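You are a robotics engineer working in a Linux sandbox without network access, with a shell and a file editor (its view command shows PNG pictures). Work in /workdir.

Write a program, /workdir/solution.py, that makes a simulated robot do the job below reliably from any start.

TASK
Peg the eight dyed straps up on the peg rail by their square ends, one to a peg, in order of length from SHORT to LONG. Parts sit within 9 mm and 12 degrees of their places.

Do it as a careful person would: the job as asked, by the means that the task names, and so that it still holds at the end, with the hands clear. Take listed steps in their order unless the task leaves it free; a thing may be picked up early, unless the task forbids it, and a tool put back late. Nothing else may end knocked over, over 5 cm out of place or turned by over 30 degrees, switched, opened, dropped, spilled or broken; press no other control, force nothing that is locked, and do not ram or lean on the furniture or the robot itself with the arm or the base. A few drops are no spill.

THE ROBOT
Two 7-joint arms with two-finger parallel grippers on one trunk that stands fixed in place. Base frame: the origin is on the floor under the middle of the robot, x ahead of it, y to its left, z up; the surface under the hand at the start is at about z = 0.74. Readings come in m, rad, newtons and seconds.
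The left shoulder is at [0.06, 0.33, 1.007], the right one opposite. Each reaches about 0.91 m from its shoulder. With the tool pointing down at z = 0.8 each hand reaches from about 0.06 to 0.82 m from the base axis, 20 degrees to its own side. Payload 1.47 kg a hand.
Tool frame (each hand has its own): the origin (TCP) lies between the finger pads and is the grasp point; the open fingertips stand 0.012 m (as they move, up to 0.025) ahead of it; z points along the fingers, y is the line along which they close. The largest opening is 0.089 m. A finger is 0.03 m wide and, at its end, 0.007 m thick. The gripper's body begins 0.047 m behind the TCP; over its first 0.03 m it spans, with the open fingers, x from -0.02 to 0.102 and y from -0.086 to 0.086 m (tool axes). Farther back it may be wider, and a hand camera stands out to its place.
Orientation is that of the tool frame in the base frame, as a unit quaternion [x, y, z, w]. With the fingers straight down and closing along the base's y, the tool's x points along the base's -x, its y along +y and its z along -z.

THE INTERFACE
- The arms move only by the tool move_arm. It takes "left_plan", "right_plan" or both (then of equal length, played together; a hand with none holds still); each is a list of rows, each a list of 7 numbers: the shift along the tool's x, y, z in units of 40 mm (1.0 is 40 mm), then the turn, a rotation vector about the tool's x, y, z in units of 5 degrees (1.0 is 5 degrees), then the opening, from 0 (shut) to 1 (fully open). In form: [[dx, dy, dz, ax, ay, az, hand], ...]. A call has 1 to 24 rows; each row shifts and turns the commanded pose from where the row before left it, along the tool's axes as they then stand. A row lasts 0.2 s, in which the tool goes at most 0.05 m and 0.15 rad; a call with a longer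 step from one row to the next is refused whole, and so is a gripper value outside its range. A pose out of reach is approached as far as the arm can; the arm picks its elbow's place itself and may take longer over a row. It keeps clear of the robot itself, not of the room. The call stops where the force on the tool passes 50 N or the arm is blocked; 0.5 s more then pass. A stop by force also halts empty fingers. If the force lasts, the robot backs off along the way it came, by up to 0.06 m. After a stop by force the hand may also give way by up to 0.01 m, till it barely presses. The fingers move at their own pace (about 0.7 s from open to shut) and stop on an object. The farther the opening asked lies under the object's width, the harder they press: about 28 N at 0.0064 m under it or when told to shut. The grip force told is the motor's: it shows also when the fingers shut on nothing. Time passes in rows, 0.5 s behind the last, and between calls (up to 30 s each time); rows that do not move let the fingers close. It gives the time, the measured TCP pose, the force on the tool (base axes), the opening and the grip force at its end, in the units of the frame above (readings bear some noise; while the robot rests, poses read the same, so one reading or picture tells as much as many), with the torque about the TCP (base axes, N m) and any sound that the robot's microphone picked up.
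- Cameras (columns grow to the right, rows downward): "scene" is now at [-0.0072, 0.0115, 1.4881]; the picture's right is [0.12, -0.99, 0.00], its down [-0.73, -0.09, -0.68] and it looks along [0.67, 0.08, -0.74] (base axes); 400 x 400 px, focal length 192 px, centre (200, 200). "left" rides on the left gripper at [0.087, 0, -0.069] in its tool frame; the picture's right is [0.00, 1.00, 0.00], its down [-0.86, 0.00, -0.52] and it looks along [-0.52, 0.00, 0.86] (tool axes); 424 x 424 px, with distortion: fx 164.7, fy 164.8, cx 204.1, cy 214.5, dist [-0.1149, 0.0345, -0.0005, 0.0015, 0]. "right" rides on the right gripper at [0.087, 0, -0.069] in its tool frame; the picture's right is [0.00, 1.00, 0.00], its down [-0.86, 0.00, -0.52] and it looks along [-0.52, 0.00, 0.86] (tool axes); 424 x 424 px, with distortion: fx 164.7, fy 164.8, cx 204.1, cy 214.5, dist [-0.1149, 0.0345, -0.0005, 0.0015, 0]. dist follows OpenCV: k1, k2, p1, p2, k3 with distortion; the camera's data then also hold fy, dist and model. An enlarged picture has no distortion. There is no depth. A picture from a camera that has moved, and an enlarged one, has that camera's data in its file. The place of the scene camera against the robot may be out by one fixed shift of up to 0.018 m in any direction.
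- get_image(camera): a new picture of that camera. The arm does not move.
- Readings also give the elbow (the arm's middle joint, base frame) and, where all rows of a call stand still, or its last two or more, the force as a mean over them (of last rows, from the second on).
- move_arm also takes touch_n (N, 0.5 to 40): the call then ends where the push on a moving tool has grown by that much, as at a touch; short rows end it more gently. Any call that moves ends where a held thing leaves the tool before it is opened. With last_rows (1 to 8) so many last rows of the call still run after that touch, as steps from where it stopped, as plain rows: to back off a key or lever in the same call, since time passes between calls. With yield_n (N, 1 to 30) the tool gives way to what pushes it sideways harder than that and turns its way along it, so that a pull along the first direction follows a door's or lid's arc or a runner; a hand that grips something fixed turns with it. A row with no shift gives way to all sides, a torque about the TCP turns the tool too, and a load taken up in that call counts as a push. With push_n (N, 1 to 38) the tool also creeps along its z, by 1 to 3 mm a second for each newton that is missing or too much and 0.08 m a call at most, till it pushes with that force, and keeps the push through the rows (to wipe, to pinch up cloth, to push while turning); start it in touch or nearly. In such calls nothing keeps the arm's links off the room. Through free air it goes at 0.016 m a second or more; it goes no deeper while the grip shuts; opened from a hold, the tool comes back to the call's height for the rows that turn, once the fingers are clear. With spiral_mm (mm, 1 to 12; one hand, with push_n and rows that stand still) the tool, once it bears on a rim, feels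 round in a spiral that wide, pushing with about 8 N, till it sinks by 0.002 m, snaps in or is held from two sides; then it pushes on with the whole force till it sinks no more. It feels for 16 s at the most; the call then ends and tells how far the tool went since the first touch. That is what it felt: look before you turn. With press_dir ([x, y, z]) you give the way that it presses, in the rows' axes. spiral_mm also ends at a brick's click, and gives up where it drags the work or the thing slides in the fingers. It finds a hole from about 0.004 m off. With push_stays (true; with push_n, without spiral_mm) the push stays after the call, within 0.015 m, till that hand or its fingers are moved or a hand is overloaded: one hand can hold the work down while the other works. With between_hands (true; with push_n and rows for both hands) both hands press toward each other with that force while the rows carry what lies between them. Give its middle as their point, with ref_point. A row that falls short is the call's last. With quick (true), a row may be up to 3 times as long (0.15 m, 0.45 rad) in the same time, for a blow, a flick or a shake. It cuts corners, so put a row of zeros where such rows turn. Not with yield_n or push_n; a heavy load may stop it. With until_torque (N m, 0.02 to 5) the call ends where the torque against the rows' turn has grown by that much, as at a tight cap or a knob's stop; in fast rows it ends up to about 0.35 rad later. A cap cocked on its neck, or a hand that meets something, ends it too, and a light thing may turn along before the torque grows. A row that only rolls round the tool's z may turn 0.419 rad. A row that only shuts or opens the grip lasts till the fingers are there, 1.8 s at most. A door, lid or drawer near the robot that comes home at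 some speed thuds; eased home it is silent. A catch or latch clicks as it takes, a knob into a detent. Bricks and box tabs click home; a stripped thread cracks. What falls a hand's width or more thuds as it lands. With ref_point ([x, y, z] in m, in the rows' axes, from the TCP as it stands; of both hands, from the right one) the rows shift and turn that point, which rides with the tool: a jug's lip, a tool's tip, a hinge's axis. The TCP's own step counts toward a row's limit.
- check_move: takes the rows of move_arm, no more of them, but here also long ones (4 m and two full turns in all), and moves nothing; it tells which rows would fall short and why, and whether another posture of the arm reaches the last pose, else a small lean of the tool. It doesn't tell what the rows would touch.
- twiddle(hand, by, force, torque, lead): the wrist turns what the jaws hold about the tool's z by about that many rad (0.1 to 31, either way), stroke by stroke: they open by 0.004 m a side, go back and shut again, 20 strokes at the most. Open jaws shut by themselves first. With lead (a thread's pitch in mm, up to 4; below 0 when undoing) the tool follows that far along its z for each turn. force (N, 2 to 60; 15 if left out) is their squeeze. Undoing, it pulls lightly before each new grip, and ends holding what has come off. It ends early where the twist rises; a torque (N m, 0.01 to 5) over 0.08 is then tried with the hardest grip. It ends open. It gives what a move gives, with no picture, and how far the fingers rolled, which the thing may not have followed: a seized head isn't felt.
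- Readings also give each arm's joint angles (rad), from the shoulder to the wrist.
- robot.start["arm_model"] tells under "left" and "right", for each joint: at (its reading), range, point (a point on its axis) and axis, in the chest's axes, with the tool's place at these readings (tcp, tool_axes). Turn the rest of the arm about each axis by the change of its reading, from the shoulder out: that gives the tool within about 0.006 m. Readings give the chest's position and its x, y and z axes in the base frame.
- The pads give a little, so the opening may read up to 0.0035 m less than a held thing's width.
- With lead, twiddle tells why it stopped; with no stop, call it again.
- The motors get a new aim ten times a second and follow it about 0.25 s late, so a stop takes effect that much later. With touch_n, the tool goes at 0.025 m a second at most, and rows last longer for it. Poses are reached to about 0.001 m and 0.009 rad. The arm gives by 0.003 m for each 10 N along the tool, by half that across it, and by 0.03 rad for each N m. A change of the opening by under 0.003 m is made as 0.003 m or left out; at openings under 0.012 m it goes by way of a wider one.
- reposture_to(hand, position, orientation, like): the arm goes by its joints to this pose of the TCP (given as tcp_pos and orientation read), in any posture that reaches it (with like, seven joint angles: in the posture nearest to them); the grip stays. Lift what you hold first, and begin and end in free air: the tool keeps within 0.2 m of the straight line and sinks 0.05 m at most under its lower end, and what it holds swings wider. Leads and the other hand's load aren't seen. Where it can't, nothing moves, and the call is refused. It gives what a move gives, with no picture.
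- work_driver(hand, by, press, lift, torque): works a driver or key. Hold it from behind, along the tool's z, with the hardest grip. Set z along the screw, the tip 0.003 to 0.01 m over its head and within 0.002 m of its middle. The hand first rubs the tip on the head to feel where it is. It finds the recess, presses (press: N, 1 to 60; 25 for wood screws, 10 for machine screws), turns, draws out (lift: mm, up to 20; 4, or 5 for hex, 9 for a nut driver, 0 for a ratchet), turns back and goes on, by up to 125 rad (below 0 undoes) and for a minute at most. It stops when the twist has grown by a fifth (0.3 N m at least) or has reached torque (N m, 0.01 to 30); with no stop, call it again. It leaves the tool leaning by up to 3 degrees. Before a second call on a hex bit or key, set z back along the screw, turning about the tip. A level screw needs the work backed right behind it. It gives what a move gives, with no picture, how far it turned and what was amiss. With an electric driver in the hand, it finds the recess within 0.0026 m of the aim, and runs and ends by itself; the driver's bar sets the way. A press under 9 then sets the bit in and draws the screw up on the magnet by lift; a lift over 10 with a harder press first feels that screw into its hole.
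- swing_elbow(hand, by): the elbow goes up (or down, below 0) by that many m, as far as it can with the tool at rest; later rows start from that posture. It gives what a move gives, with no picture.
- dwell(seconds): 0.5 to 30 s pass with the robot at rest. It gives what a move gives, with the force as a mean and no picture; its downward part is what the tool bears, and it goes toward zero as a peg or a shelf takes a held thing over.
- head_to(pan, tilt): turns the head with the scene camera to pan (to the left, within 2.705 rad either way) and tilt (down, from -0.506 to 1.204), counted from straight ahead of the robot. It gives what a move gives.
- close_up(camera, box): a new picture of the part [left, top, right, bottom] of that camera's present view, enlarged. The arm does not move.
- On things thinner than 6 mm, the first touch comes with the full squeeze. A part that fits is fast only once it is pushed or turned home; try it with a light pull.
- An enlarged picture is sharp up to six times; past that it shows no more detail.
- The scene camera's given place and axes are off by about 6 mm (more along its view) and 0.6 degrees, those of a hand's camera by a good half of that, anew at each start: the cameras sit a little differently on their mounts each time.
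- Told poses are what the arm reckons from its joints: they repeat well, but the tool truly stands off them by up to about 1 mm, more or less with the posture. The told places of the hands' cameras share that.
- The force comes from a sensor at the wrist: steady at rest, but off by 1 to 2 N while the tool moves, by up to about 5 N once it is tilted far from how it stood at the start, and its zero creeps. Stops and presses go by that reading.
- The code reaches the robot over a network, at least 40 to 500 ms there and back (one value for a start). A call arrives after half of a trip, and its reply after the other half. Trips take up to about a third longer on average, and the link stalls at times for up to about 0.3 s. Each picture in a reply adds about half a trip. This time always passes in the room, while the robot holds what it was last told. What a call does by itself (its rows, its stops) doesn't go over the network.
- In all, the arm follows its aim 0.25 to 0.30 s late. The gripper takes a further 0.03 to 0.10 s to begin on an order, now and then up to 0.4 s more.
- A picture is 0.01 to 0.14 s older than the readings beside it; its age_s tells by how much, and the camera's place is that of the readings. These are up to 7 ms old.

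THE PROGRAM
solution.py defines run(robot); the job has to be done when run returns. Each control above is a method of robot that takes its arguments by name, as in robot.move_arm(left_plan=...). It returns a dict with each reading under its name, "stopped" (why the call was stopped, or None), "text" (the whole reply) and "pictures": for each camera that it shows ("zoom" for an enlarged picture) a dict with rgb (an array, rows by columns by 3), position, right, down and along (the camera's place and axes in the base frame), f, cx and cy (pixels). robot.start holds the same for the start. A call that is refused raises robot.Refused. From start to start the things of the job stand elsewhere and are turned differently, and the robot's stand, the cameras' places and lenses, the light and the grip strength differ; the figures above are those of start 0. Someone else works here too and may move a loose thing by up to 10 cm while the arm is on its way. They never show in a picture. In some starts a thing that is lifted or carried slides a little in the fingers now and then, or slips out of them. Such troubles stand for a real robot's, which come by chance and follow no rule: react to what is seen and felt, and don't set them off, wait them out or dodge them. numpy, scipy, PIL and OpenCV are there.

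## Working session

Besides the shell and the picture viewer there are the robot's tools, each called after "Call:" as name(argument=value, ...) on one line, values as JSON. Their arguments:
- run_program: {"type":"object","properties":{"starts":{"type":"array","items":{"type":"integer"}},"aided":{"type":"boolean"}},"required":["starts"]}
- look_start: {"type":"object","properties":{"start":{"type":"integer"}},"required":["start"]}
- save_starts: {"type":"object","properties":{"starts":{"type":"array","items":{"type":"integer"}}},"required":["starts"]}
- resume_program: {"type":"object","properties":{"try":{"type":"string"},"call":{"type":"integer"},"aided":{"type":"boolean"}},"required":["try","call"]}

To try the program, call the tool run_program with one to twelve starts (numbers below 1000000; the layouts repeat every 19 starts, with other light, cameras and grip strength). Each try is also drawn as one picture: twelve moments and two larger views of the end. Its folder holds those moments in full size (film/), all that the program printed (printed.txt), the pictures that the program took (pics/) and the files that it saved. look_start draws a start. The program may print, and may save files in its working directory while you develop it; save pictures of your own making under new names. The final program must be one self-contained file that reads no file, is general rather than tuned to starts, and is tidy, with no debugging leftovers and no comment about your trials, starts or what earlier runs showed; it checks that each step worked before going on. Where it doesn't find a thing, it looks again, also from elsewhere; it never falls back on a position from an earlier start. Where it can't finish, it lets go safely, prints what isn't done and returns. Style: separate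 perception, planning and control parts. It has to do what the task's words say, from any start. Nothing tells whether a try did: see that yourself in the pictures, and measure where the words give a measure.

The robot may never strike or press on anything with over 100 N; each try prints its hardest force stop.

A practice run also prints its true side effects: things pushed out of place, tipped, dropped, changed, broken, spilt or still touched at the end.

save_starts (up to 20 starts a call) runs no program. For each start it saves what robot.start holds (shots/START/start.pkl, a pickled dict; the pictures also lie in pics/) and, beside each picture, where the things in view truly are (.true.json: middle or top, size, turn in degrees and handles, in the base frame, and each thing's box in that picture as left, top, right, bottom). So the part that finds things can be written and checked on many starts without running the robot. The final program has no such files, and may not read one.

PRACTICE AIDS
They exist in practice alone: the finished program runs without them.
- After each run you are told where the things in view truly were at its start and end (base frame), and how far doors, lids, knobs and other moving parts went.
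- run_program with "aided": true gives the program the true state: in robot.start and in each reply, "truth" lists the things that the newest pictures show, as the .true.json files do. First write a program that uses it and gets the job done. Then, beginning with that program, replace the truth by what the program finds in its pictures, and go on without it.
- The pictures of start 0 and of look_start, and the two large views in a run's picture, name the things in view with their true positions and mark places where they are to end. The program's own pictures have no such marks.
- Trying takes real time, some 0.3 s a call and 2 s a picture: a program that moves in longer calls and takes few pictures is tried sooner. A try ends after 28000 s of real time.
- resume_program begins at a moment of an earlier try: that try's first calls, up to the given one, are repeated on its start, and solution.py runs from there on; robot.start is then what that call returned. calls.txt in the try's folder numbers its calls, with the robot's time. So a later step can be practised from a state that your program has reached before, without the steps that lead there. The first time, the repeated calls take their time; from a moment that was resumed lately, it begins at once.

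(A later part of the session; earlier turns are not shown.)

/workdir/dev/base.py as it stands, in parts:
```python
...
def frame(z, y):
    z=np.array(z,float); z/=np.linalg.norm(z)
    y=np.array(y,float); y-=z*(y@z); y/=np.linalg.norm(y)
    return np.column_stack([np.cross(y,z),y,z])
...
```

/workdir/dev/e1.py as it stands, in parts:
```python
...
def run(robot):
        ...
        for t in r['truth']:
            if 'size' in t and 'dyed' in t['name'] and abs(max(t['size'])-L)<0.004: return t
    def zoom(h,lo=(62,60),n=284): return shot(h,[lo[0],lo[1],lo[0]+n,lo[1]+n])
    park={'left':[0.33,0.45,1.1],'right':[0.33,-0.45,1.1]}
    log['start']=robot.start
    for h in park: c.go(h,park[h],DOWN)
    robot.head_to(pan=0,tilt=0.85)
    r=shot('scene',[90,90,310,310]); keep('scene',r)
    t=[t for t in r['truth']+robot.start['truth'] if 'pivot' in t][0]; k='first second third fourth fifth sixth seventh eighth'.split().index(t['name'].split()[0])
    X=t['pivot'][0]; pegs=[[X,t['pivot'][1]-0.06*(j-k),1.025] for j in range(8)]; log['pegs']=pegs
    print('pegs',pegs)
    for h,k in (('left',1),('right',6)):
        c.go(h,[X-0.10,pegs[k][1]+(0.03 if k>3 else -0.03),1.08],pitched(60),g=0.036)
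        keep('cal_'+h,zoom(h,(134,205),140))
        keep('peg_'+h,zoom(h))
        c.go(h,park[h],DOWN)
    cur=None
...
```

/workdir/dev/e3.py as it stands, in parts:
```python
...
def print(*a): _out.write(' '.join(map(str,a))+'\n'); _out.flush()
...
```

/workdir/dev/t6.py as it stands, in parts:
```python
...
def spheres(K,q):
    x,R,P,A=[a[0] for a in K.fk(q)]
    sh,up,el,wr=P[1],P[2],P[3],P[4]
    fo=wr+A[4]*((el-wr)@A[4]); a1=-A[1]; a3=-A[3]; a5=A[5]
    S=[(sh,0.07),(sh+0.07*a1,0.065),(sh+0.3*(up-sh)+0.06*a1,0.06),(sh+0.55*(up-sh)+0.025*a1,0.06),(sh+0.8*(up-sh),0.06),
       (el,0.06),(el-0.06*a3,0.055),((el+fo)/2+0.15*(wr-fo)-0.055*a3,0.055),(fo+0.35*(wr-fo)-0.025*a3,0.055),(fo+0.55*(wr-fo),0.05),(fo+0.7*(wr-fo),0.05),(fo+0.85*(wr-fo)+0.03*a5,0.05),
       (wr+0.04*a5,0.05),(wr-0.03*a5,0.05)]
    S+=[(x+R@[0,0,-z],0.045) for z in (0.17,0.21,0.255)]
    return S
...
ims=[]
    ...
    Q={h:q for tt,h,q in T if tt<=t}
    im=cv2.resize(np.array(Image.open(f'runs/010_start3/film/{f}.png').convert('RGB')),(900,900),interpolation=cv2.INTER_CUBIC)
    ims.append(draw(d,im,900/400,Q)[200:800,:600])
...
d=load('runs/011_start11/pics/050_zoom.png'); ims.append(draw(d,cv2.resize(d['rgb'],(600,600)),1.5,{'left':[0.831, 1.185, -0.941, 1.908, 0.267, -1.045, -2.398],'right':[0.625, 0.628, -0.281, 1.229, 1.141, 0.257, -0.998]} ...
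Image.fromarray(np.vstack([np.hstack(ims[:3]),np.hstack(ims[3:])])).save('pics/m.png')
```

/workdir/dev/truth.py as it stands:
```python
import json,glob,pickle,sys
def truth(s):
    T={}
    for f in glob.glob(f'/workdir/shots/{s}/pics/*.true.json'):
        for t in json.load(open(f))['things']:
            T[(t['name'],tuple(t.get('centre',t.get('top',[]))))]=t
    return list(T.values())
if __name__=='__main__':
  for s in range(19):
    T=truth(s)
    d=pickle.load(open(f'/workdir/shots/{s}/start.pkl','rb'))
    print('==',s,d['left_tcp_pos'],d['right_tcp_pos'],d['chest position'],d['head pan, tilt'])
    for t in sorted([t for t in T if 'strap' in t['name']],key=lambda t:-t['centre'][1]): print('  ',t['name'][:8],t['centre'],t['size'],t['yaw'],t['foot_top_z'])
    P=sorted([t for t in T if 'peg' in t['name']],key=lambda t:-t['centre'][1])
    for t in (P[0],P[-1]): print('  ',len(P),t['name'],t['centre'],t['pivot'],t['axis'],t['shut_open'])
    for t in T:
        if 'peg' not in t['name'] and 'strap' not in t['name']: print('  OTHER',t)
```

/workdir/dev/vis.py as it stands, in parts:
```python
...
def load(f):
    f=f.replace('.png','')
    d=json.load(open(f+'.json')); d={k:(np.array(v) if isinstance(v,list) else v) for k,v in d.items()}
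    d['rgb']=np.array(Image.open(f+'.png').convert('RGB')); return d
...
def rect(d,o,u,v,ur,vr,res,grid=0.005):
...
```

View /workdir/pics/m.png

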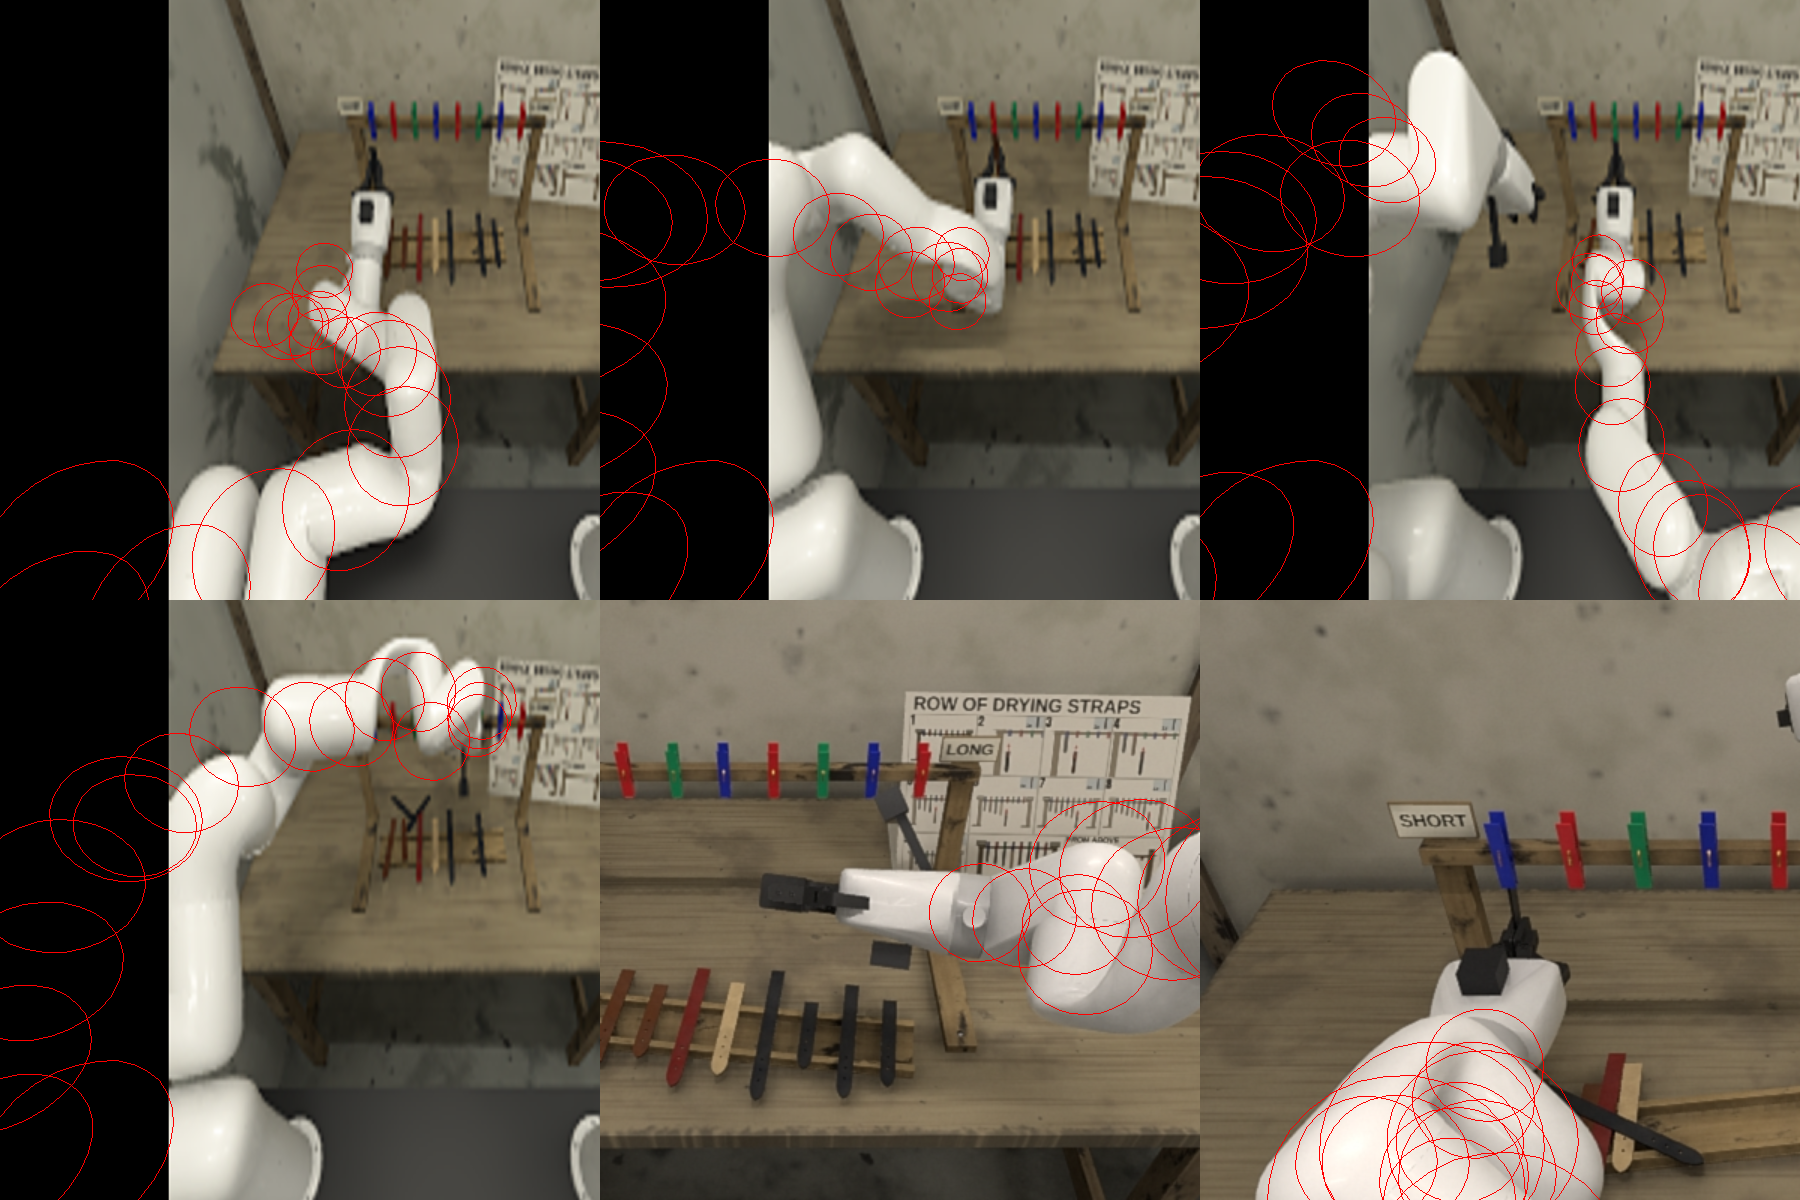

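```bash
cd /workdir && python3 - <<'EOF'
s=open('dev/t6.py').read()
s=s.replace("im=cv2.resize(np.array(Image.open(f'runs/010_start3/film/{f}.png').convert('RGB')),(900,900),interpolation=cv2.INTER_CUBIC)","im=np.array(Image.open(f'runs/010_start3/film/{f}.png').convert('RGB')); o=(im.shape[1]-im.shape[0])//2; im=cv2.resize(im[:,o:-o],(900,900),interpolation=cv2.INTER_CUBIC)")
s=s.replace("a3=-A[3]","a3=A[3]")
s=s.replace("np.hstack(ims[:3]),np.hstack(ims[3:])","np.hstack(ims[:2]),np.hstack(ims[2:4])")
open('dev/t6.py','w').write(s)
EOF
python3 dev/t6.py
```

```text
(no output)
```

View /workdir/pics/m.png

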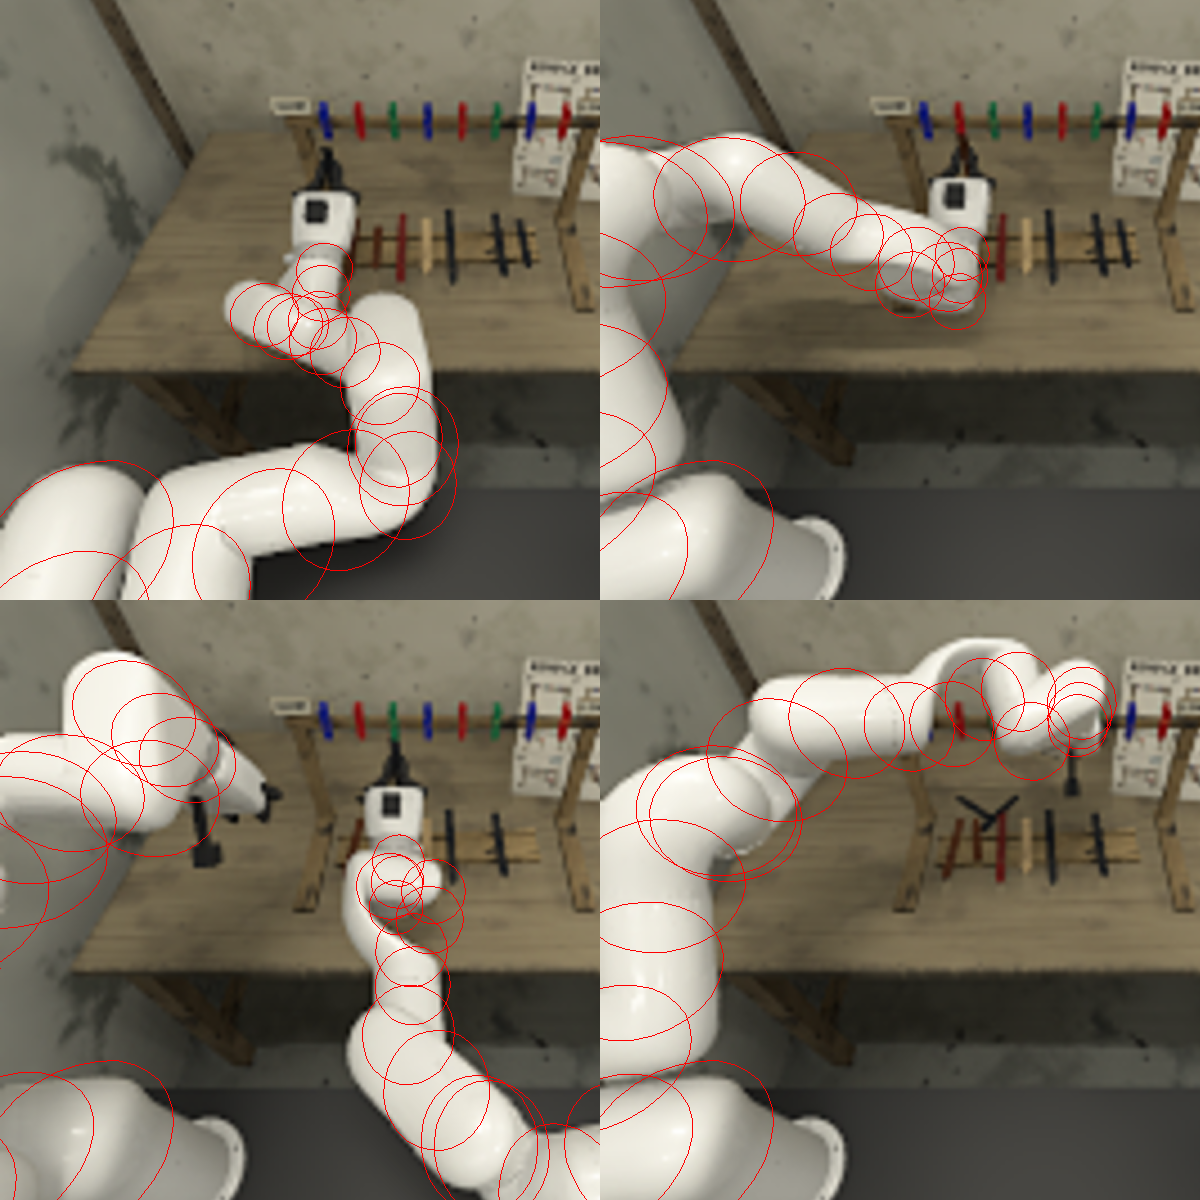

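```bash
cd /workdir && python3 - <<'EOF'
import pickle,numpy as np,sys
sys.path.insert(0,'dev')
from vis import *
L=pickle.load(open('runs/010_start3/log.pkl','rb'))
for h in ('left','right','scene'): print({k:v for k,v in L['start']['pictures'][h].items() if k not in('rgb','right','down','along')})
for k in ('scene','cal_left','peg_left','cal_right','peg_right','0under'):
    d=L[k]['pictures']['zoom']; print(k,{a:b for a,b in d.items() if a not in ('rgb','right','down','along','position')})
print(L['cal_left']['text'][:600])
for s in range(19):
    st=pickle.load(open(f'shots/{s}/start.pkl','rb')); p=st['pictures']
    print(s,p['scene']['f'],p['left']['f'],p['left']['cx'],p['left']['cy'],p['right']['f'],st['left_tcp_pos'],st['right_tcp_pos'],st['chest position'],p['scene']['position'])
d=load('runs/010_start3/pics/005_zoom.png'); d0=load('shots/3/pics/000_scene.png'); d.update(f=d0['f'],cx=200,cy=200)
d=load('shots/0/pics/000_scene.png')
a=rect(d,[0,0,0],[0,-1,0],[1,0,0],(-1.6,1.6),(-0.2,1.8),0.005,grid=0.2); b=rect(d,[0,0,0.74],[0,-1,0],[1,0,0],(-1.6,1.6),(-0.2,1.8),0.005,grid=0.2)
Image.fromarray(np.hstack([a,b])).save('pics/m.png')
EOF
```

```text
{'position': array([0.2768, 0.1442, 1.2417]), 'f': 164.7, 'cx': 204.1, 'cy': 214.5, 'fy': 164.8, 'dist': array([-0.1149,  0.0345, -0.0005,  0.0015,  0.    ]), 'model': 'radial', 'age_s': 0.024}
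{'position': array([ 0.2782, -0.1464,  1.2332]), 'f': 164.7, 'cx': 204.1, 'cy': 214.5, 'fy': 164.8, 'dist': array([-0.1149,  0.0345, -0.0005,  0.0015,  0.    ]), 'model': 'radial', 'age_s': 0.036}
{'position': array([-0.0062,  0.0069,  1.489 ]), 'f': 200.2, 'cx': 200.0, 'cy': 200.0, 'age_s': 0.045}
scene {'f': 364.1, 'cx': 200.0, 'cy': 200.0, 'age_s': 0.023}
cal_left {'f': 459.3, 'cx': 213.3, 'cy': 27.5, 'age_s': 0.027}
peg_left {'f': 222.1, 'cx': 213.3, 'cy': 229.6, 'age_s': 0.051}
cal_right {'f': 459.3, 'cx': 213.3, 'cy': 27.5, 'age_s': 0.019}
peg_right {'f': 222.1, 'cx': 213.3, 'cy': 229.6, 'age_s': 0.044}
0under {'f': 449.9, 'cx': 213.5, 'cy': -28.8, 'age_s': 0.033}
2.79 times; it has an f, cx and cy of its own
0 191.9 164.7 204.1 214.5 164.7 [0.3496, 0.1757, 1.1839] [0.3801, -0.096, 1.1533] [-0.0001, 0.0002, 1.0068] [-0.0072  0.0115  1.4881]
1 168.2 164.7 204.1 214.5 164.7 [0.4584, 0.0614, 1.2251] [0.3352, -0.2018, 1.2114] [0.0001, 0.0, 1.007] [-0.0124 -0.02    1.483 ]
2 196.5 164.7 204.1 214.5 164.7 [0.3321, 0.2074, 1.1616] [0.3792, -0.0944, 1.2178] [-0.0001, -0.0001, 1.0071] [-0.0072  0.0173  1.4895]
3 200.2 164.7 204.1 214.5 164.7 [0.3639, 0.1433, 1.1705] [0.3639, -0.1454, 1.1634] [0.0, 0.0, 1.0069] [-0.0062  0.0069  1.489 ]
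4 153.9 164.7 204.1 214.5 164.7 [0.3689, 0.1299, 1.2088] [0.3506, -0.1741, 1.2079] [-0.0001, -0.0, 1.007] [-0.0123 -0.0094  1.4811]
5 183.1 164.7 204.1 214.5 164.7 [0.3304, 0.2105, 1.2243] [0.3583, -0.1589, 1.2009] [0.0001, 0.0, 1.0069] [-0.0061  0.0049  1.4888]
6 181.9 164.7 204.1 214.5 164.7 [0.329, 0.2124, 1.1541] [0.3802, -0.0932, 1.1458] [0.0, 0.0001, 1.007] [-0.0137  0.0092  1.4795]
7 202.6 164.7 204.1 214.5 164.7 [0.3661, 0.1391, 1.1496] [0.3558, -0.1626, 1.1589] [-0.0, 0.0, 1.0071] [-0.0093  0.0066  1.4846]
8 167.8 164.7 204.1 214.5 164.7 [0.334, 0.2038, 1.138] [0.3735, -0.1172, 1.1368] [0.0002, -0.0002, 1.0069] [-0.0078 -0.0038  1.4864]
9 190.9 164.7 204.1 214.5 164.7 [0.329, 0.2116, 1.2221] [0.3783, -0.1017, 1.1575] [0.0001, -0.0001, 1.007] [-0.0088  0.0051  1.4852]
10 184.6 164.7 204.1 214.5 164.7 [0.3292, 0.2116, 1.1718] [0.3819, -0.0846, 1.2126] [0.0001, -0.0001, 1.007] [-0.014   0.0117  1.4795]
11 168.1 164.7 204.1 214.5 164.7 [0.3437, 0.188, 1.1478] [0.3741, -0.1158, 1.1921] [0.0, -0.0001, 1.0073] [-4.9000e-03 -5.0000e-04  1.4906e+00]
12 185.8 164.7 204.1 214.5 164.7 [0.3585, 0.1575, 1.2155] [0.3684, -0.1335, 1.1556] [-0.0001, -0.0, 1.0071] [-0.0107  0.0142  1.4839]
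13 178.4 164.7 204.1 214.5 164.7 [0.3574, 0.1594, 1.2385] [0.3667, -0.139, 1.1869] [-0.0, -0.0, 1.0069] [-0.0049  0.0034  1.4906]
14 159.9 164.7 204.1 214.5 164.7 [0.3556, 0.1646, 1.1586] [0.3596, -0.1526, 1.2358] [0.0, 0.0001, 1.007] [-0.0038 -0.0047  1.4924]
15 182.7 164.7 204.1 214.5 164.7 [0.3515, 0.1724, 1.1878] [0.3594, -0.1554, 1.1586] [-0.0, 0.0, 1.0071] [-0.0056  0.0021  1.4894]
16 176.6 164.7 204.1 214.5 164.7 [0.3444, 0.1864, 1.1722] [0.372, -0.124, 1.1852] [0.0, 0.0001, 1.0069] [-0.0136  0.0107  1.4798]
17 167.6 164.7 204.1 214.5 164.7 [0.3523, 0.1708, 1.13] [0.36, -0.1535, 1.1357] [0.0001, -0.0001, 1.0072] [-0.0105 -0.0082  1.4833]
18 189.3 164.7 204.1 214.5 164.7 [0.3731, 0.1198, 1.1321] [0.3326, -0.2068, 1.1566] [0.0, 0.0002, 1.007] [-0.0173 -0.0025  1.4749]
```

View /workdir/pics/m.png

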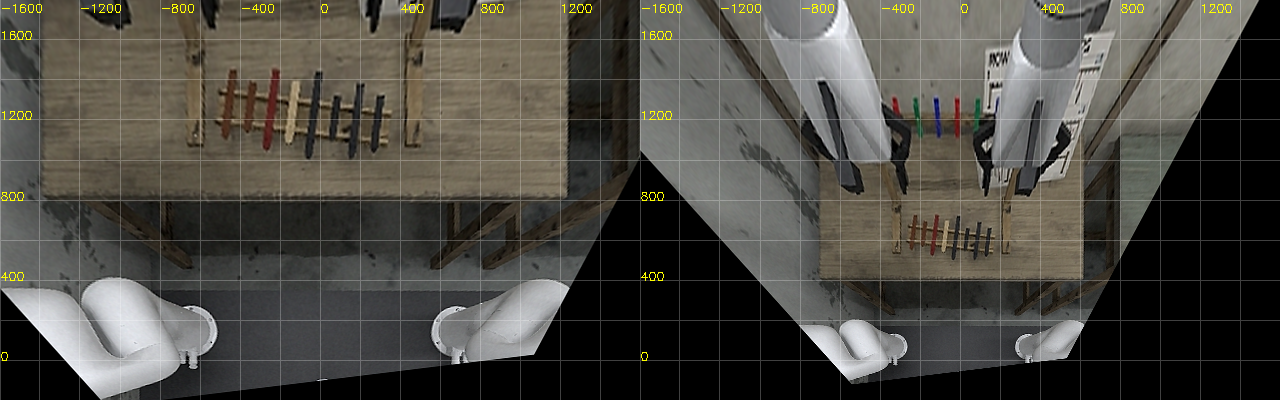

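```bash
mkdir -p /workdir/dev/src && cd /workdir/dev/src && cat > a_head.py <<'EOF'
"""Peg eight straps up on a rail by their square ends, in order of length from SHORT to LONG.

One hand takes a strap by its edges and holds it upright under its peg. The other presses the peg
open; the strap is raised into it, and let go once a light pull shows that the peg holds it.
Lengths are in metres, angles in radians and forces in newtons.
"""
from dataclasses import dataclass, replace
from itertools import product

import cv2
import numpy as np
from scipy import ndimage
from scipy.optimize import least_squares
from scipy.spatial.transform import Rotation

HANDS = ("left", "right")
OTHER = {"left": "right", "right": "left"}
SIDE = {"left": 1, "right": -1}
UP = np.array([0.0, 0.0, 1.0])

TABLE = 0.74
COUNT = 8
STRAP_WIDTH, STRAP_THICKNESS = 0.019, 0.003
REST_HEIGHT = 0.018             # of the ribs that the straps lie on
PEG_PITCH, PEG_WIDTH = 0.06, 0.013
PEG_TIP = (-0.0048, -0.035)     # lower front edge of a peg: (ahead of, above) its hinge
PEG_TAIL = (-0.0115, 0.032)     # upper front edge
SEAT = (-0.001, -0.0135)        # square end of a strap that is pegged up

FULL_OPENING, OPENING = 0.089, 0.036
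FINGER_AHEAD, FINGER_WIDTH, FINGER_THICKNESS = 0.024, 0.03, 0.007


class Setback(Exception):
    """A step did not work out."""


# ======================================================================================= geometry

class Pose:
    """A frame: its origin p and its axes (the columns of R). pose @ x maps points or poses."""

    def __init__(self, p=(0, 0, 0), R=np.eye(3)):
        self.p, self.R = np.array(p, float), np.array(R, float)

    def __matmul__(self, other):
        if isinstance(other, Pose):
            return Pose(self @ other.p, self.R @ other.R)
        return np.asarray(other) @ self.R.T + self.p

    def inverse(self):
        return Pose(-self.R.T @ self.p, self.R.T)

    def moved(self, shift):
        return Pose(self.p + shift, self.R)

    def turn_to(self, other):
        """The rotation vector, in own axes, that leads to the other's orientation."""
        return Rotation.from_matrix(self.R.T @ other.R).as_rotvec()

    def toward(self, other, share):
        return (self @ turned(*self.turn_to(other) * share)).moved((other.p - self.p) * share)


def turned(x=0.0, y=0.0, z=0.0):
    return Pose(R=Rotation.from_rotvec([x, y, z]).as_matrix())


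def norm(v):
    return np.linalg.norm(v, axis=-1)


def unit(v):
    return v / (norm(v)[..., None] + 1e-12)


DOWN = turned(y=np.pi)


@dataclass
class Strap:
    """Its frame lies in the middle of the square end: x runs to the point, z into the face."""
    pose: Pose
    length: float

    def at(self, share):
        return self.pose @ np.multiply.outer(share, [self.length, 0, 0])


@dataclass
class Rail:
    """Its frame lies amid the pegs' hinges: x away from the robot, y to the left, z up."""
    pose: Pose

    def peg(self, index, point=(0, 0)):
        """A point (ahead of, above) the hinge of a peg; pegs count from the left."""
        return self.pose @ [point[0], ((COUNT - 1) / 2 - index) * PEG_PITCH, point[1]]

    def shift(self, ahead=0.0, left=0.0, up=0.0):
        return self.pose.R @ [ahead, left, up]

    def seat(self, index):
        """The pose of a strap that hangs in this peg."""
        return Pose(self.peg(index, SEAT), self.pose.R @ turned(y=np.pi / 2).R)

    def depth(self, points):
        """How far points lie behind the plane that the straps hang in."""
        return (points - self.pose.p) @ self.pose.R[:, 0]

EOF
cat > c_plan.py <<'EOF'

# ======================================================================================= planning

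PARK = np.array([0.0, -0.8, 0.0, 2.0, 0.0, 1.6, -2.0])
LIMIT_MARGIN = 0.2
TRANSIT_GAP, WORK_GAP = 0.025, 0.004
FINGER_BALLS = 6


def hand_balls(opening):
    """Balls (x, y, z, radius) that cover a hand, in its tool frame; the fingers come first."""
    half = opening / 2
    paired = [(0.011, half + 0.003, 0.020, 0.005), (-0.011, half + 0.003, 0.020, 0.005),
              (0, half + 0.002, -0.002, 0.015), (0, half + 0.015, -0.028, 0.018),
              (0, 0.043 + 0.6 * half, -0.048, 0.015), (0, 0.026, -0.072, 0.032),
              (0, 0.022, -0.10, 0.036), (0, 0.012, -0.135, 0.042), (0, 0.04, -0.17, 0.016),
              (-0.046, 0.015, -0.092, 0.017), (-0.046, 0.015, -0.112, 0.017)]
    single = [(0.087, 0, -0.078, 0.024), (0.058, 0, -0.105, 0.016), (0, 0, -0.17, 0.044),
              (0, 0, -0.21, 0.044), (0, 0, -0.255, 0.047)]
    return np.array([(x, y * s, z, r) for x, y, z, r in paired for s in (1, -1)] + single)


class Arm:
    """Kinematics and bulk of one arm. Postures are rows of seven joint angles."""

    def __init__(self, start, hand):
        model = start["arm_model"][hand]
        chest = np.array(start["chest position"])
        self.side = SIDE[hand]
        self.at = np.array(model["at"])
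        self.low, self.high = np.array(model["range"]).T
        self.points = np.array(model["point"]) + chest
        self.axes = unit(np.array(model["axis"]))
        self.cross = [np.cross(np.eye(3), axis) for axis in self.axes]
        self.tool = Pose(model["tcp"] + chest,
                         Rotation.from_matrix(np.transpose(model["tool_axes"])).as_matrix())

    def forward(self, q):
        """Tool positions, tool axes, joint points and joint axes of the postures."""
        R, t = np.tile(np.eye(3), (len(q), 1, 1)), np.zeros((len(q), 3))
        points, axes = np.zeros((2, len(q), 7, 3))
        for i, cross in enumerate(self.cross):
            points[:, i], axes[:, i] = R @ self.points[i] + t, R @ self.axes[i]
            angle = (q[:, i] - self.at[i])[:, None, None]
            R = R @ (np.eye(3) + np.sin(angle) * cross + (1 - np.cos(angle)) * (cross @ cross))
            t = points[:, i] - R @ self.points[i]
        return R @ self.tool.p + t, R @ self.tool.R, points, axes

    def pose(self, posture):
        p, R = self.forward(posture[None])[:2]
        return Pose(p[0], R[0])

    def solve(self, pose, q, rounds):
        """The postures nearest to q that reach the pose, and which of them do."""
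        low, high = self.low + LIMIT_MARGIN, self.high - LIMIT_MARGIN
        for _ in range(rounds):
            p, R, points, axes = self.forward(q)
            D = pose.R @ R.transpose(0, 2, 1)
            spin = (D - D.transpose(0, 2, 1))[:, (2, 0, 1), (1, 2, 0)]
            spin = unit(spin) * np.arctan2(norm(spin), np.einsum("nii->n", D) - 1)[:, None]
            error = np.c_[pose.p - p, 0.3 * spin]
            J = np.concatenate([np.cross(axes, p[:, None] - points), 0.3 * axes], 2)
            damping = (1e-6 + 0.02 * norm(error) ** 2)[:, None, None] * np.eye(6)
            step = J @ np.linalg.solve(J.transpose(0, 2, 1) @ J + damping, error[..., None])
            step /= np.maximum(1, 2 * abs(step).max(1, keepdims=True))
            q = np.clip(q + step[..., 0], low, high)
        return q, norm(error) < 5e-4

    def balls(self, q, carried):
        """Centres and radii of balls over the tool (given in its frame) and then the links."""
        p, R, points, axes = self.forward(q)
        shoulder, upper, elbow, wrist = points[:, 1:5].transpose(1, 0, 2)
        fore = axes[:, 4] * ((elbow - wrist) * axes[:, 4]).sum(1, keepdims=True)
        a, b, c = (axes[:, 1::2] * self.side).transpose(1, 0, 2)
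        links = [(wrist + 0.058 * c, 0.048), (wrist - 0.012 * c, 0.05),
                 (wrist + 0.15 * fore + 0.058 * c, 0.048), (wrist + 0.3 * fore + 0.015 * c, 0.052),
                 (wrist + 0.47 * fore, 0.05), (wrist + 0.63 * fore + 0.02 * b, 0.058),
                 ((elbow + wrist) / 2 + 0.35 * fore + 0.06 * b, 0.06), (elbow + 0.065 * b, 0.06),
                 (elbow, 0.06), (0.2 * shoulder + 0.8 * upper, 0.06),
                 (0.45 * shoulder + 0.55 * upper - 0.03 * a, 0.062),
                 (0.7 * shoulder + 0.3 * upper - 0.07 * a, 0.065), (shoulder - 0.075 * a, 0.07),
                 (shoulder, 0.075), (shoulder - 0.1 * UP, 0.08), (shoulder - 0.2 * UP, 0.08)]
        on_tool = p[:, None] + carried[:, :3] @ R.transpose(0, 2, 1)
        centres = np.concatenate([on_tool, np.stack([centre for centre, _ in links], 1)], 1)
        return centres, np.r_[carried[:, 3], [radius for _, radius in links]]


def furniture(rail, hung):
    """The frame and the boxes (low corner, high corner) in it that the arms keep off."""
    if rail is None:
        return Pose(), np.array([[(0.5, -2, 0), (2, 2, 1.08)], [(-1, 0.62, 0), (2, 2, 2)],
                                 [(-1, -2, 0), (2, -0.62, 2)]])
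    end = (COUNT - 1) / 2 * PEG_PITCH
    boxes = [[(0.002, -end - 0.1, -0.022), (0.03, end + 0.1, 0.03)], [(0.16, -2, -1), (2, 2, 1)]]
    for s in (1, -1):
        boxes += [[(-0.002, s * (end + 0.032), -1), (0.04, s * (end + 0.072), 0)],
                  [(-2, s * 0.72, -1), (2, s * 2, 1)]]
    for index in range(COUNT):
        y = end - index * PEG_PITCH
        boxes.append([(PEG_TAIL[0], y - 0.007, PEG_TIP[1]), (0.012, y + 0.007, PEG_TAIL[1])])
        if index in hung:
            boxes.append([(-0.004, y - 0.012, SEAT[1] - hung[index]), (0.002, y + 0.012, 0)])
    return rail.pose, np.sort(boxes, 1)


class Space:
    """What one arm may do, with what it holds, among the furniture and beside the other arm."""

    def __init__(self, arms, hand, other_posture, obstacles, opening=OPENING, load=None):
        self.arm, (self.frame, self.boxes) = arms[hand], obstacles
        self.carried = hand_balls(opening)
        self.working = FINGER_BALLS
        self.loaded = load is not None
        if self.loaded:
            spine = load.at(np.linspace(0.03, 0.97, 8))
            self.carried = np.r_[np.c_[spine, np.full(len(spine), 0.006)], self.carried]
            self.working += len(spine)
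        centres, radii = arms[OTHER[hand]].balls(other_posture[None], hand_balls(OPENING))
        mast = [(-0.04, 0, z) for z in np.arange(0.8, 1.6, 0.1)]
        self.others, self.other_radii = np.r_[centres[0], mast], np.r_[radii, [0.1] * len(mast)]

    def gap(self, q, at_work=False):
        """The least clearance of each posture. At work, fingers and load may touch things."""
        centres, radii = self.arm.balls(q, self.carried[self.working if at_work else 0:])
        gap = centres[..., 2] - (TABLE + REST_HEIGHT + STRAP_THICKNESS)
        local = self.frame.inverse() @ centres
        for low, high in self.boxes:
            gap = np.minimum(gap, norm(local - np.clip(local, low, high)))
        squares = ((centres ** 2).sum(2)[..., None] - 2 * centres @ self.others.T
                   + (self.others ** 2).sum(1))
        gap = np.minimum(gap, (np.sqrt(abs(squares)) - self.other_radii).min(2) - 0.008)
        own = norm(centres[:, :-12, None] - centres[:, None, -7:]) - radii[-7:]
        gap[:, :-12] = np.minimum(gap[:, :-12], own.min(2))
        return (gap - radii).min(1)

    def trace(self, q, poses):
        """Follow straight tool moves from postures q at poses[0]: the last postures and a cost."""
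        cost = np.zeros(len(q))
        for start, end in zip(poses[:1] + poses, poses):
            steps = int(norm(end.p - start.p) / 0.04 + norm(start.turn_to(end)) / 0.2) + 1
            for share in np.arange(1, steps + 1) / steps:
                before = q
                q, reached = self.arm.solve(start.toward(end, share), q, 5)
                gap = self.gap(q, at_work=True)
                spare = np.minimum(q - self.arm.low, self.arm.high - q)
                strain = (12 * (np.clip(0.6 - spare, 0, 1) ** 2).sum(1) + 2 * norm(q - before)
                          + 3 * np.clip(1 - gap / 0.04, 0, 1) ** 2)
                cost = np.where(reached & (gap > WORK_GAP), np.maximum(cost, strain), np.inf)
        return q, cost

    def postures(self, poses):
        """All ways to make these straight moves: first postures, last postures and costs."""
        seeds = np.random.default_rng(0).uniform([-0.5, -0.6, -1.8, 0.8, -2.6, -1.2, -2.8],
                                                 [2.2, 1.5, 1.2, 2.6, 2.6, 1.8, 2.8], (80, 7))
        first, reached = self.arm.solve(poses[0], seeds, 30)
        first = first[reached]
        last, cost = self.trace(first, poses)
        good = np.isfinite(cost)
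        return first[good], last[good], cost[good]

    def path(self, start, goal):
        """Postures from start to goal with free straight joint moves between them, or None."""
        ends = np.array([start, goal])
        margin = min(TRANSIT_GAP, self.gap(ends).min() - 0.002)
        tools = self.arm.forward(ends)[0]
        slack = 0.07 if self.loaded else 0.25

        def reach(a, b):
            """The postures from a toward b that are free, and whether that is all of them."""
            q = np.linspace(a, b, int(abs(b - a).max() / 0.04) + 2)
            p = self.arm.forward(q)[0]
            near = ((p > tools.min(0) - slack) & (p < tools.max(0) + slack)).all(1)
            free = near & (self.gap(q) > margin)
            return (q, True) if free.all() else (q[:max(free.argmin(), 1)], False)

        def shortened(route):
            dense = np.vstack([np.linspace(a, b, 5)[1:] for a, b in zip(route, route[1:])])
            result = [start]
            while len(dense):
                k = next((k for k in range(len(dense) - 1, 0, -1)
                          if reach(result[-1], dense[k])[1]), 0)
                result.append(dense[k])
                dense = dense[k + 1:]
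            return result

        if reach(start, goal)[1]:
            return [start, goal]
        random = np.random.default_rng(0)
        first, last = self.arm.pose(start), self.arm.pose(goal)
        trees = [[[start]], [[goal]]]
        for attempt in range(300):
            share, spread = random.uniform(), min(1.0, 0.15 + attempt / 100)
            aim = first.toward(last, share).moved(random.normal([-0.03, 0, 0.03], 0.1) * spread)
            seed = start + share * (goal - start) + random.normal(0, spread, 7)
            target = self.arm.solve(aim @ turned(*random.normal(0, spread / 2, 3)), seed[None], 6)
            target, routes = target[0][0], [None, None]
            for k in (0, 1) if attempt % 2 else (1, 0):
                route = min(trees[k], key=lambda route: norm(route[-1] - target))
                free, joined = reach(route[-1], target)
                target = free[-1 if joined else 2 * len(free) // 3]
                routes[k] = route + [target]
                trees[k].append(routes[k])
            if joined:
                return shortened(routes[0] + routes[1][-2::-1])
        return None


def grasp_on(station, lean, bite, reverse=False):
    """The tool's pose in a strap's frame: so far from the square end, leaning toward the point
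    (or the square end if below 0), the fingertips reaching so far past the strap's middle plane.
    The camera is on the side of the point unless reversed."""
    back = FINGER_AHEAD - (bite - FINGER_WIDTH / 2 * abs(np.sin(lean))) / np.cos(lean)
    return (Pose([station, 0, 0]) @ turned(y=-lean) @ turned(z=np.pi * reverse)
            @ Pose([0, 0, -back]))


def fetch_moves(rail, strap, grasp):
    """Tool poses: looking at the strap, over it, at it, lifted, drawn out from the rail, clear."""
    at = strap.pose @ grasp
    over = at.moved(0.025 * UP)
    hover = at.moved(rail.shift(-np.clip(rail.depth(at.p) + 0.12, 0, 0.2), 0, 0.07))
    under = np.clip(rail.depth(np.r_[strap.at([0, 1]), [at.p + rail.shift(0.06)]]).max() + 0.06,
                    0, None)
    drawn = over.moved(rail.shift(-under))
    return [hover, over, at, over, drawn, drawn.moved(0.06 * UP)]


def hang_moves(rail, peg, held):
    """Tool poses: before the peg, lowered, under it, with the strap seated, withdrawn."""
    seated = rail.seat(peg) @ held.pose.inverse()
    shifts = [(-0.05, 0.005), (-0.035, -0.026), (-0.004, -0.026), (-0.001, 0), (-0.06, 0.005)]
    return [seated.moved(rail.shift(ahead, 0, up)) for ahead, up in shifts]


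def press_moves(rail, peg, hand, swing, dip, stroke):
    """Tool poses of the shut hand, camera uppermost: waiting, near the peg's tail, pressing it."""
    R = (rail.pose @ turned(z=-SIDE[hand] * swing) @ turned(y=np.pi / 2 + dip)
         @ turned(z=np.pi)).R
    edge = [0, -SIDE[hand] * (FINGER_THICKNESS - 0.001), FINGER_AHEAD + 0.001]
    touching = Pose(rail.peg(peg, PEG_TAIL) - R @ edge, R)
    return [touching.moved(rail.shift(-0.035, 0, 0.01) - 0.03 * R[:, 2]),
            touching.moved(rail.shift(-0.007)), touching.moved(rail.shift(stroke))]

EOF
cat > /workdir/dev/t7.py <<'EOF'
import sys,pickle,time
sys.path.insert(0,'/workdir/dev')
exec(open('/workdir/dev/src/a_head.py').read()+open('/workdir/dev/src/c_plan.py').read())
from truth import truth
def layout(s):
    T=truth(s); t=[t for t in T if 'pivot' in t][0]; k='first second third fourth fifth sixth seventh eighth'.split().index(t['name'].split()[0])
    rail=Rail(Pose([t['pivot'][0],t['pivot'][1]+0.06*k-0.21,1.025]))
    S=[]
    for t in T:
        if 'dyed' in t['name']:
            L=max(t['size']); R=(turned(z=np.radians(t['yaw']+90))@DOWN).R
            S.append(Strap(Pose(np.r_[t['centre'][:2],0.7595]-R[:,0]*L/2,R),L))
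    return rail,sorted(S,key=lambda s:s.length)
if __name__=='__main__':
  for s in map(int,sys.argv[1:]):
    st=pickle.load(open(f'/workdir/shots/{s}/start.pkl','rb')); arms={h:Arm(st,h) for h in HANDS}
    rail,S=layout(s); hung={}; print('==',s,rail.pose.p,len(S),arms['left'].pose(PARK).p)
    for strap in S:
        i=round((strap.length-0.11)/0.015)
        t0=time.time(); ob=furniture(rail,hung); out=[]
        for h,lean,off in product(HANDS,(0,10,20),(0.008,0.06)):
            if strap.length/2-off<0.04: continue
            g=grasp_on(strap.length/2-off,np.radians(lean),0.011); held=Strap(g.inverse(),strap.length)
            sp=Space(arms,h,PARK,ob); f0,f1,fc=sp.postures(fetch_moves(rail,strap,g))
            h0,h1,hc=sp.postures(hang_moves(rail,i,held))
            if not len(fc) or not len(hc): out.append((np.inf,h[0],lean,off,len(fc),len(hc))); continue
            C=fc[:,None]+hc[None]+0.5*norm(f1[:,None]-h0[None])+0.2*norm(f0-PARK)[:,None]; a,b=np.unravel_index(C.argmin(),C.shape)
            out.append((C.min(),h[0],lean,off,f0[a],h0[b],h,held))
        best=min(out,key=lambda o:o[0])
        print(i,' '.join(f'{o[1]}{o[2]}{"*"*(o[3]>.02)}:'+(f'{o[0]:.1f}' if o[0]<99 else 'F'*(o[4]==0)+'H'*(o[5]==0)) for o in out),end=' | ')
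        if best[0]<99:
            h=best[6]; qa=Space(arms,h,PARK,ob).trace(best[5][None],hang_moves(rail,i,best[7])[:4])[0][0]
            sp=Space(arms,OTHER[h],qa,ob,0)
            for sw,dip in product((25,39,50),(17,30,45)):
                c=sp.postures(press_moves(rail,i,OTHER[h],np.radians(sw),np.radians(dip),0.012))[2]
                print(f'{c.min():.1f}' if len(c) else '-',end=' ')
        print(f't{time.time()-t0:.1f}')
EOF
cd /workdir && python3 dev/t7.py 3 11 4 1 10
```

```text
== 3 [0.68  0.    1.025] 8 [0.33177824 0.3300461  1.23794738]
0 l0:FH l10:FH l20:FH r0:FH r10:FH r20:FH | t0.6
1 l0:FH l10:FH l20:FH r0:FH r10:FH r20:FH | t0.5
2 l0:FH l10:FH l20:FH r0:FH r10:FH r20:FH | t0.6
3 l0:FH l10:FH l20:FH r0:FH r10:FH r20:FH | t0.8
4 l0:FH l10:FH l20:FH r0:FH r10:FH r20:FH | t0.8
5 l0:FH l10:FH l20:FH r0:FH r10:FH r20:FH | t0.9
6 l0:FH l0*:FH l10:FH l10*:FH l20:FH l20*:FH r0:FH r0*:FH r10:FH r10*:FH r20:FH r20*:FH | t1.8
7 l0:FH l0*:FH l10:FH l10*:FH l20:FH l20*:FH r0:FH r0*:FH r10:FH r10*:FH r20:FH r20*:FH | t1.7
== 11 [0.78  0.05  1.025] 8 [0.33182474 0.3298865  1.23832086]
0 l0:FH l10:FH l20:FH r0:FH r10:FH r20:FH | t0.6
1 l0:FH l10:FH l20:FH r0:FH r10:FH r20:FH | t0.5
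2 l0:FH l10:FH l20:FH r0:FH r10:FH r20:FH | t0.5
3 l0:FH l10:FH l20:FH r0:FH r10:FH r20:FH | t0.5
4 l0:FH l10:FH l20:FH r0:FH r10:FH r20:FH | t0.5
5 l0:FH l10:FH l20:FH r0:FH r10:FH r20:FH | t0.6
6 l0:FH l0*:FH l10:FH l10*:FH l20:FH l20*:FH r0:FH r0*:FH r10:FH r10*:FH r20:FH r20*:FH | t1.0
7 l0:FH l0*:FH l10:FH l10*:FH l20:FH l20*:FH r0:FH r0*:FH r10:FH r10*:FH r20:FH r20*:FH | t1.0
== 4 [ 0.58  -0.05   1.025] 8 [0.33171531 0.33005778 1.23812717]
0 l0:FH l10:FH l20:FH r0:FH r10:FH r20:FH | t0.6
1 l0:FH l10:FH l20:FH r0:FH r10:FH r20:FH | t0.7
2 l0:FH l10:FH l20:FH r0:FH r10:FH r20:FH | t0.6
3 l0:FH l10:FH l20:FH r0:FH r10:FH r20:FH | t0.7
4 l0:FH l10:FH l20:FH r0:FH r10:FH r20:FH | t0.8
5 l0:FH l10:FH l20:FH r0:FH r10:FH r20:FH | t0.6
6 l0:FH l0*:FH l10:FH l10*:FH l20:FH l20*:FH r0:FH r0*:FH r10:FH r10*:FH r20:FH r20*:FH | t1.3
7 l0:FH l0*:FH l10:FH l10*:FH l20:FH l20*:FH r0:FH r0*:FH r10:FH r10*:FH r20:FH r20*:FH | t1.3
== 1 [ 0.68  -0.1    1.025] 8 [0.33187068 0.32996903 1.23806203]
0 l0:FH l10:FH l20:FH r0:FH r10:FH r20:FH | t0.6
1 l0:FH l10:FH l20:FH r0:FH r10:FH r20:FH | t0.6
2 l0:FH l10:FH l20:FH r0:FH r10:FH r20:FH | t0.6
3 l0:FH l10:FH l20:FH r0:FH r10:FH r20:FH | t0.9
4 l0:FH l10:FH l20:FH r0:FH r10:FH r20:FH | t0.6
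5 l0:FH l10:FH l20:FH r0:FH r10:FH r20:FH | t0.4
6 l0:FH l0*:FH l10:FH l10*:FH l20:FH l20*:FH r0:FH r0*:FH r10:FH r10*:FH r20:FH r20*:FH | t1.0
7 l0:FH l0*:FH l10:FH l10*:FH l20:FH l20*:FH r0:FH r0*:FH r10:FH r10*:FH r20:FH r20*:FH | t0.9
== 10 [0.58  0.05  1.025] 8 [0.33193021 0.32994849 1.23802511]
0 l0:FH l10:FH l20:FH r0:FH r10:FH r20:FH | t0.5
1 l0:FH l10:FH l20:FH r0:FH r10:FH r20:FH | t0.5
2 l0:FH l10:FH l20:FH r0:FH r10:FH r20:FH | t0.5
3 l0:FH l10:FH l20:FH r0:FH r10:FH r20:FH | t0.5
4 l0:FH l10:FH l20:FH r0:FH r10:FH r20:FH | t0.5
5 l0:FH l10:FH l20:FH r0:FH r10:FH r20:FH | t0.5
6 l0:FH l0*:FH l10:FH l10*:FH l20:FH l20*:FH r0:FH r0*:FH r10:FH r10*:FH r20:FH r20*:FH | t1.1
7 l0:FH l0*:FH l10:FH l10*:FH l20:FH l20*:FH r0:FH r0*:FH r10:FH r10*:FH r20:FH r20*:FH | t1.2
```

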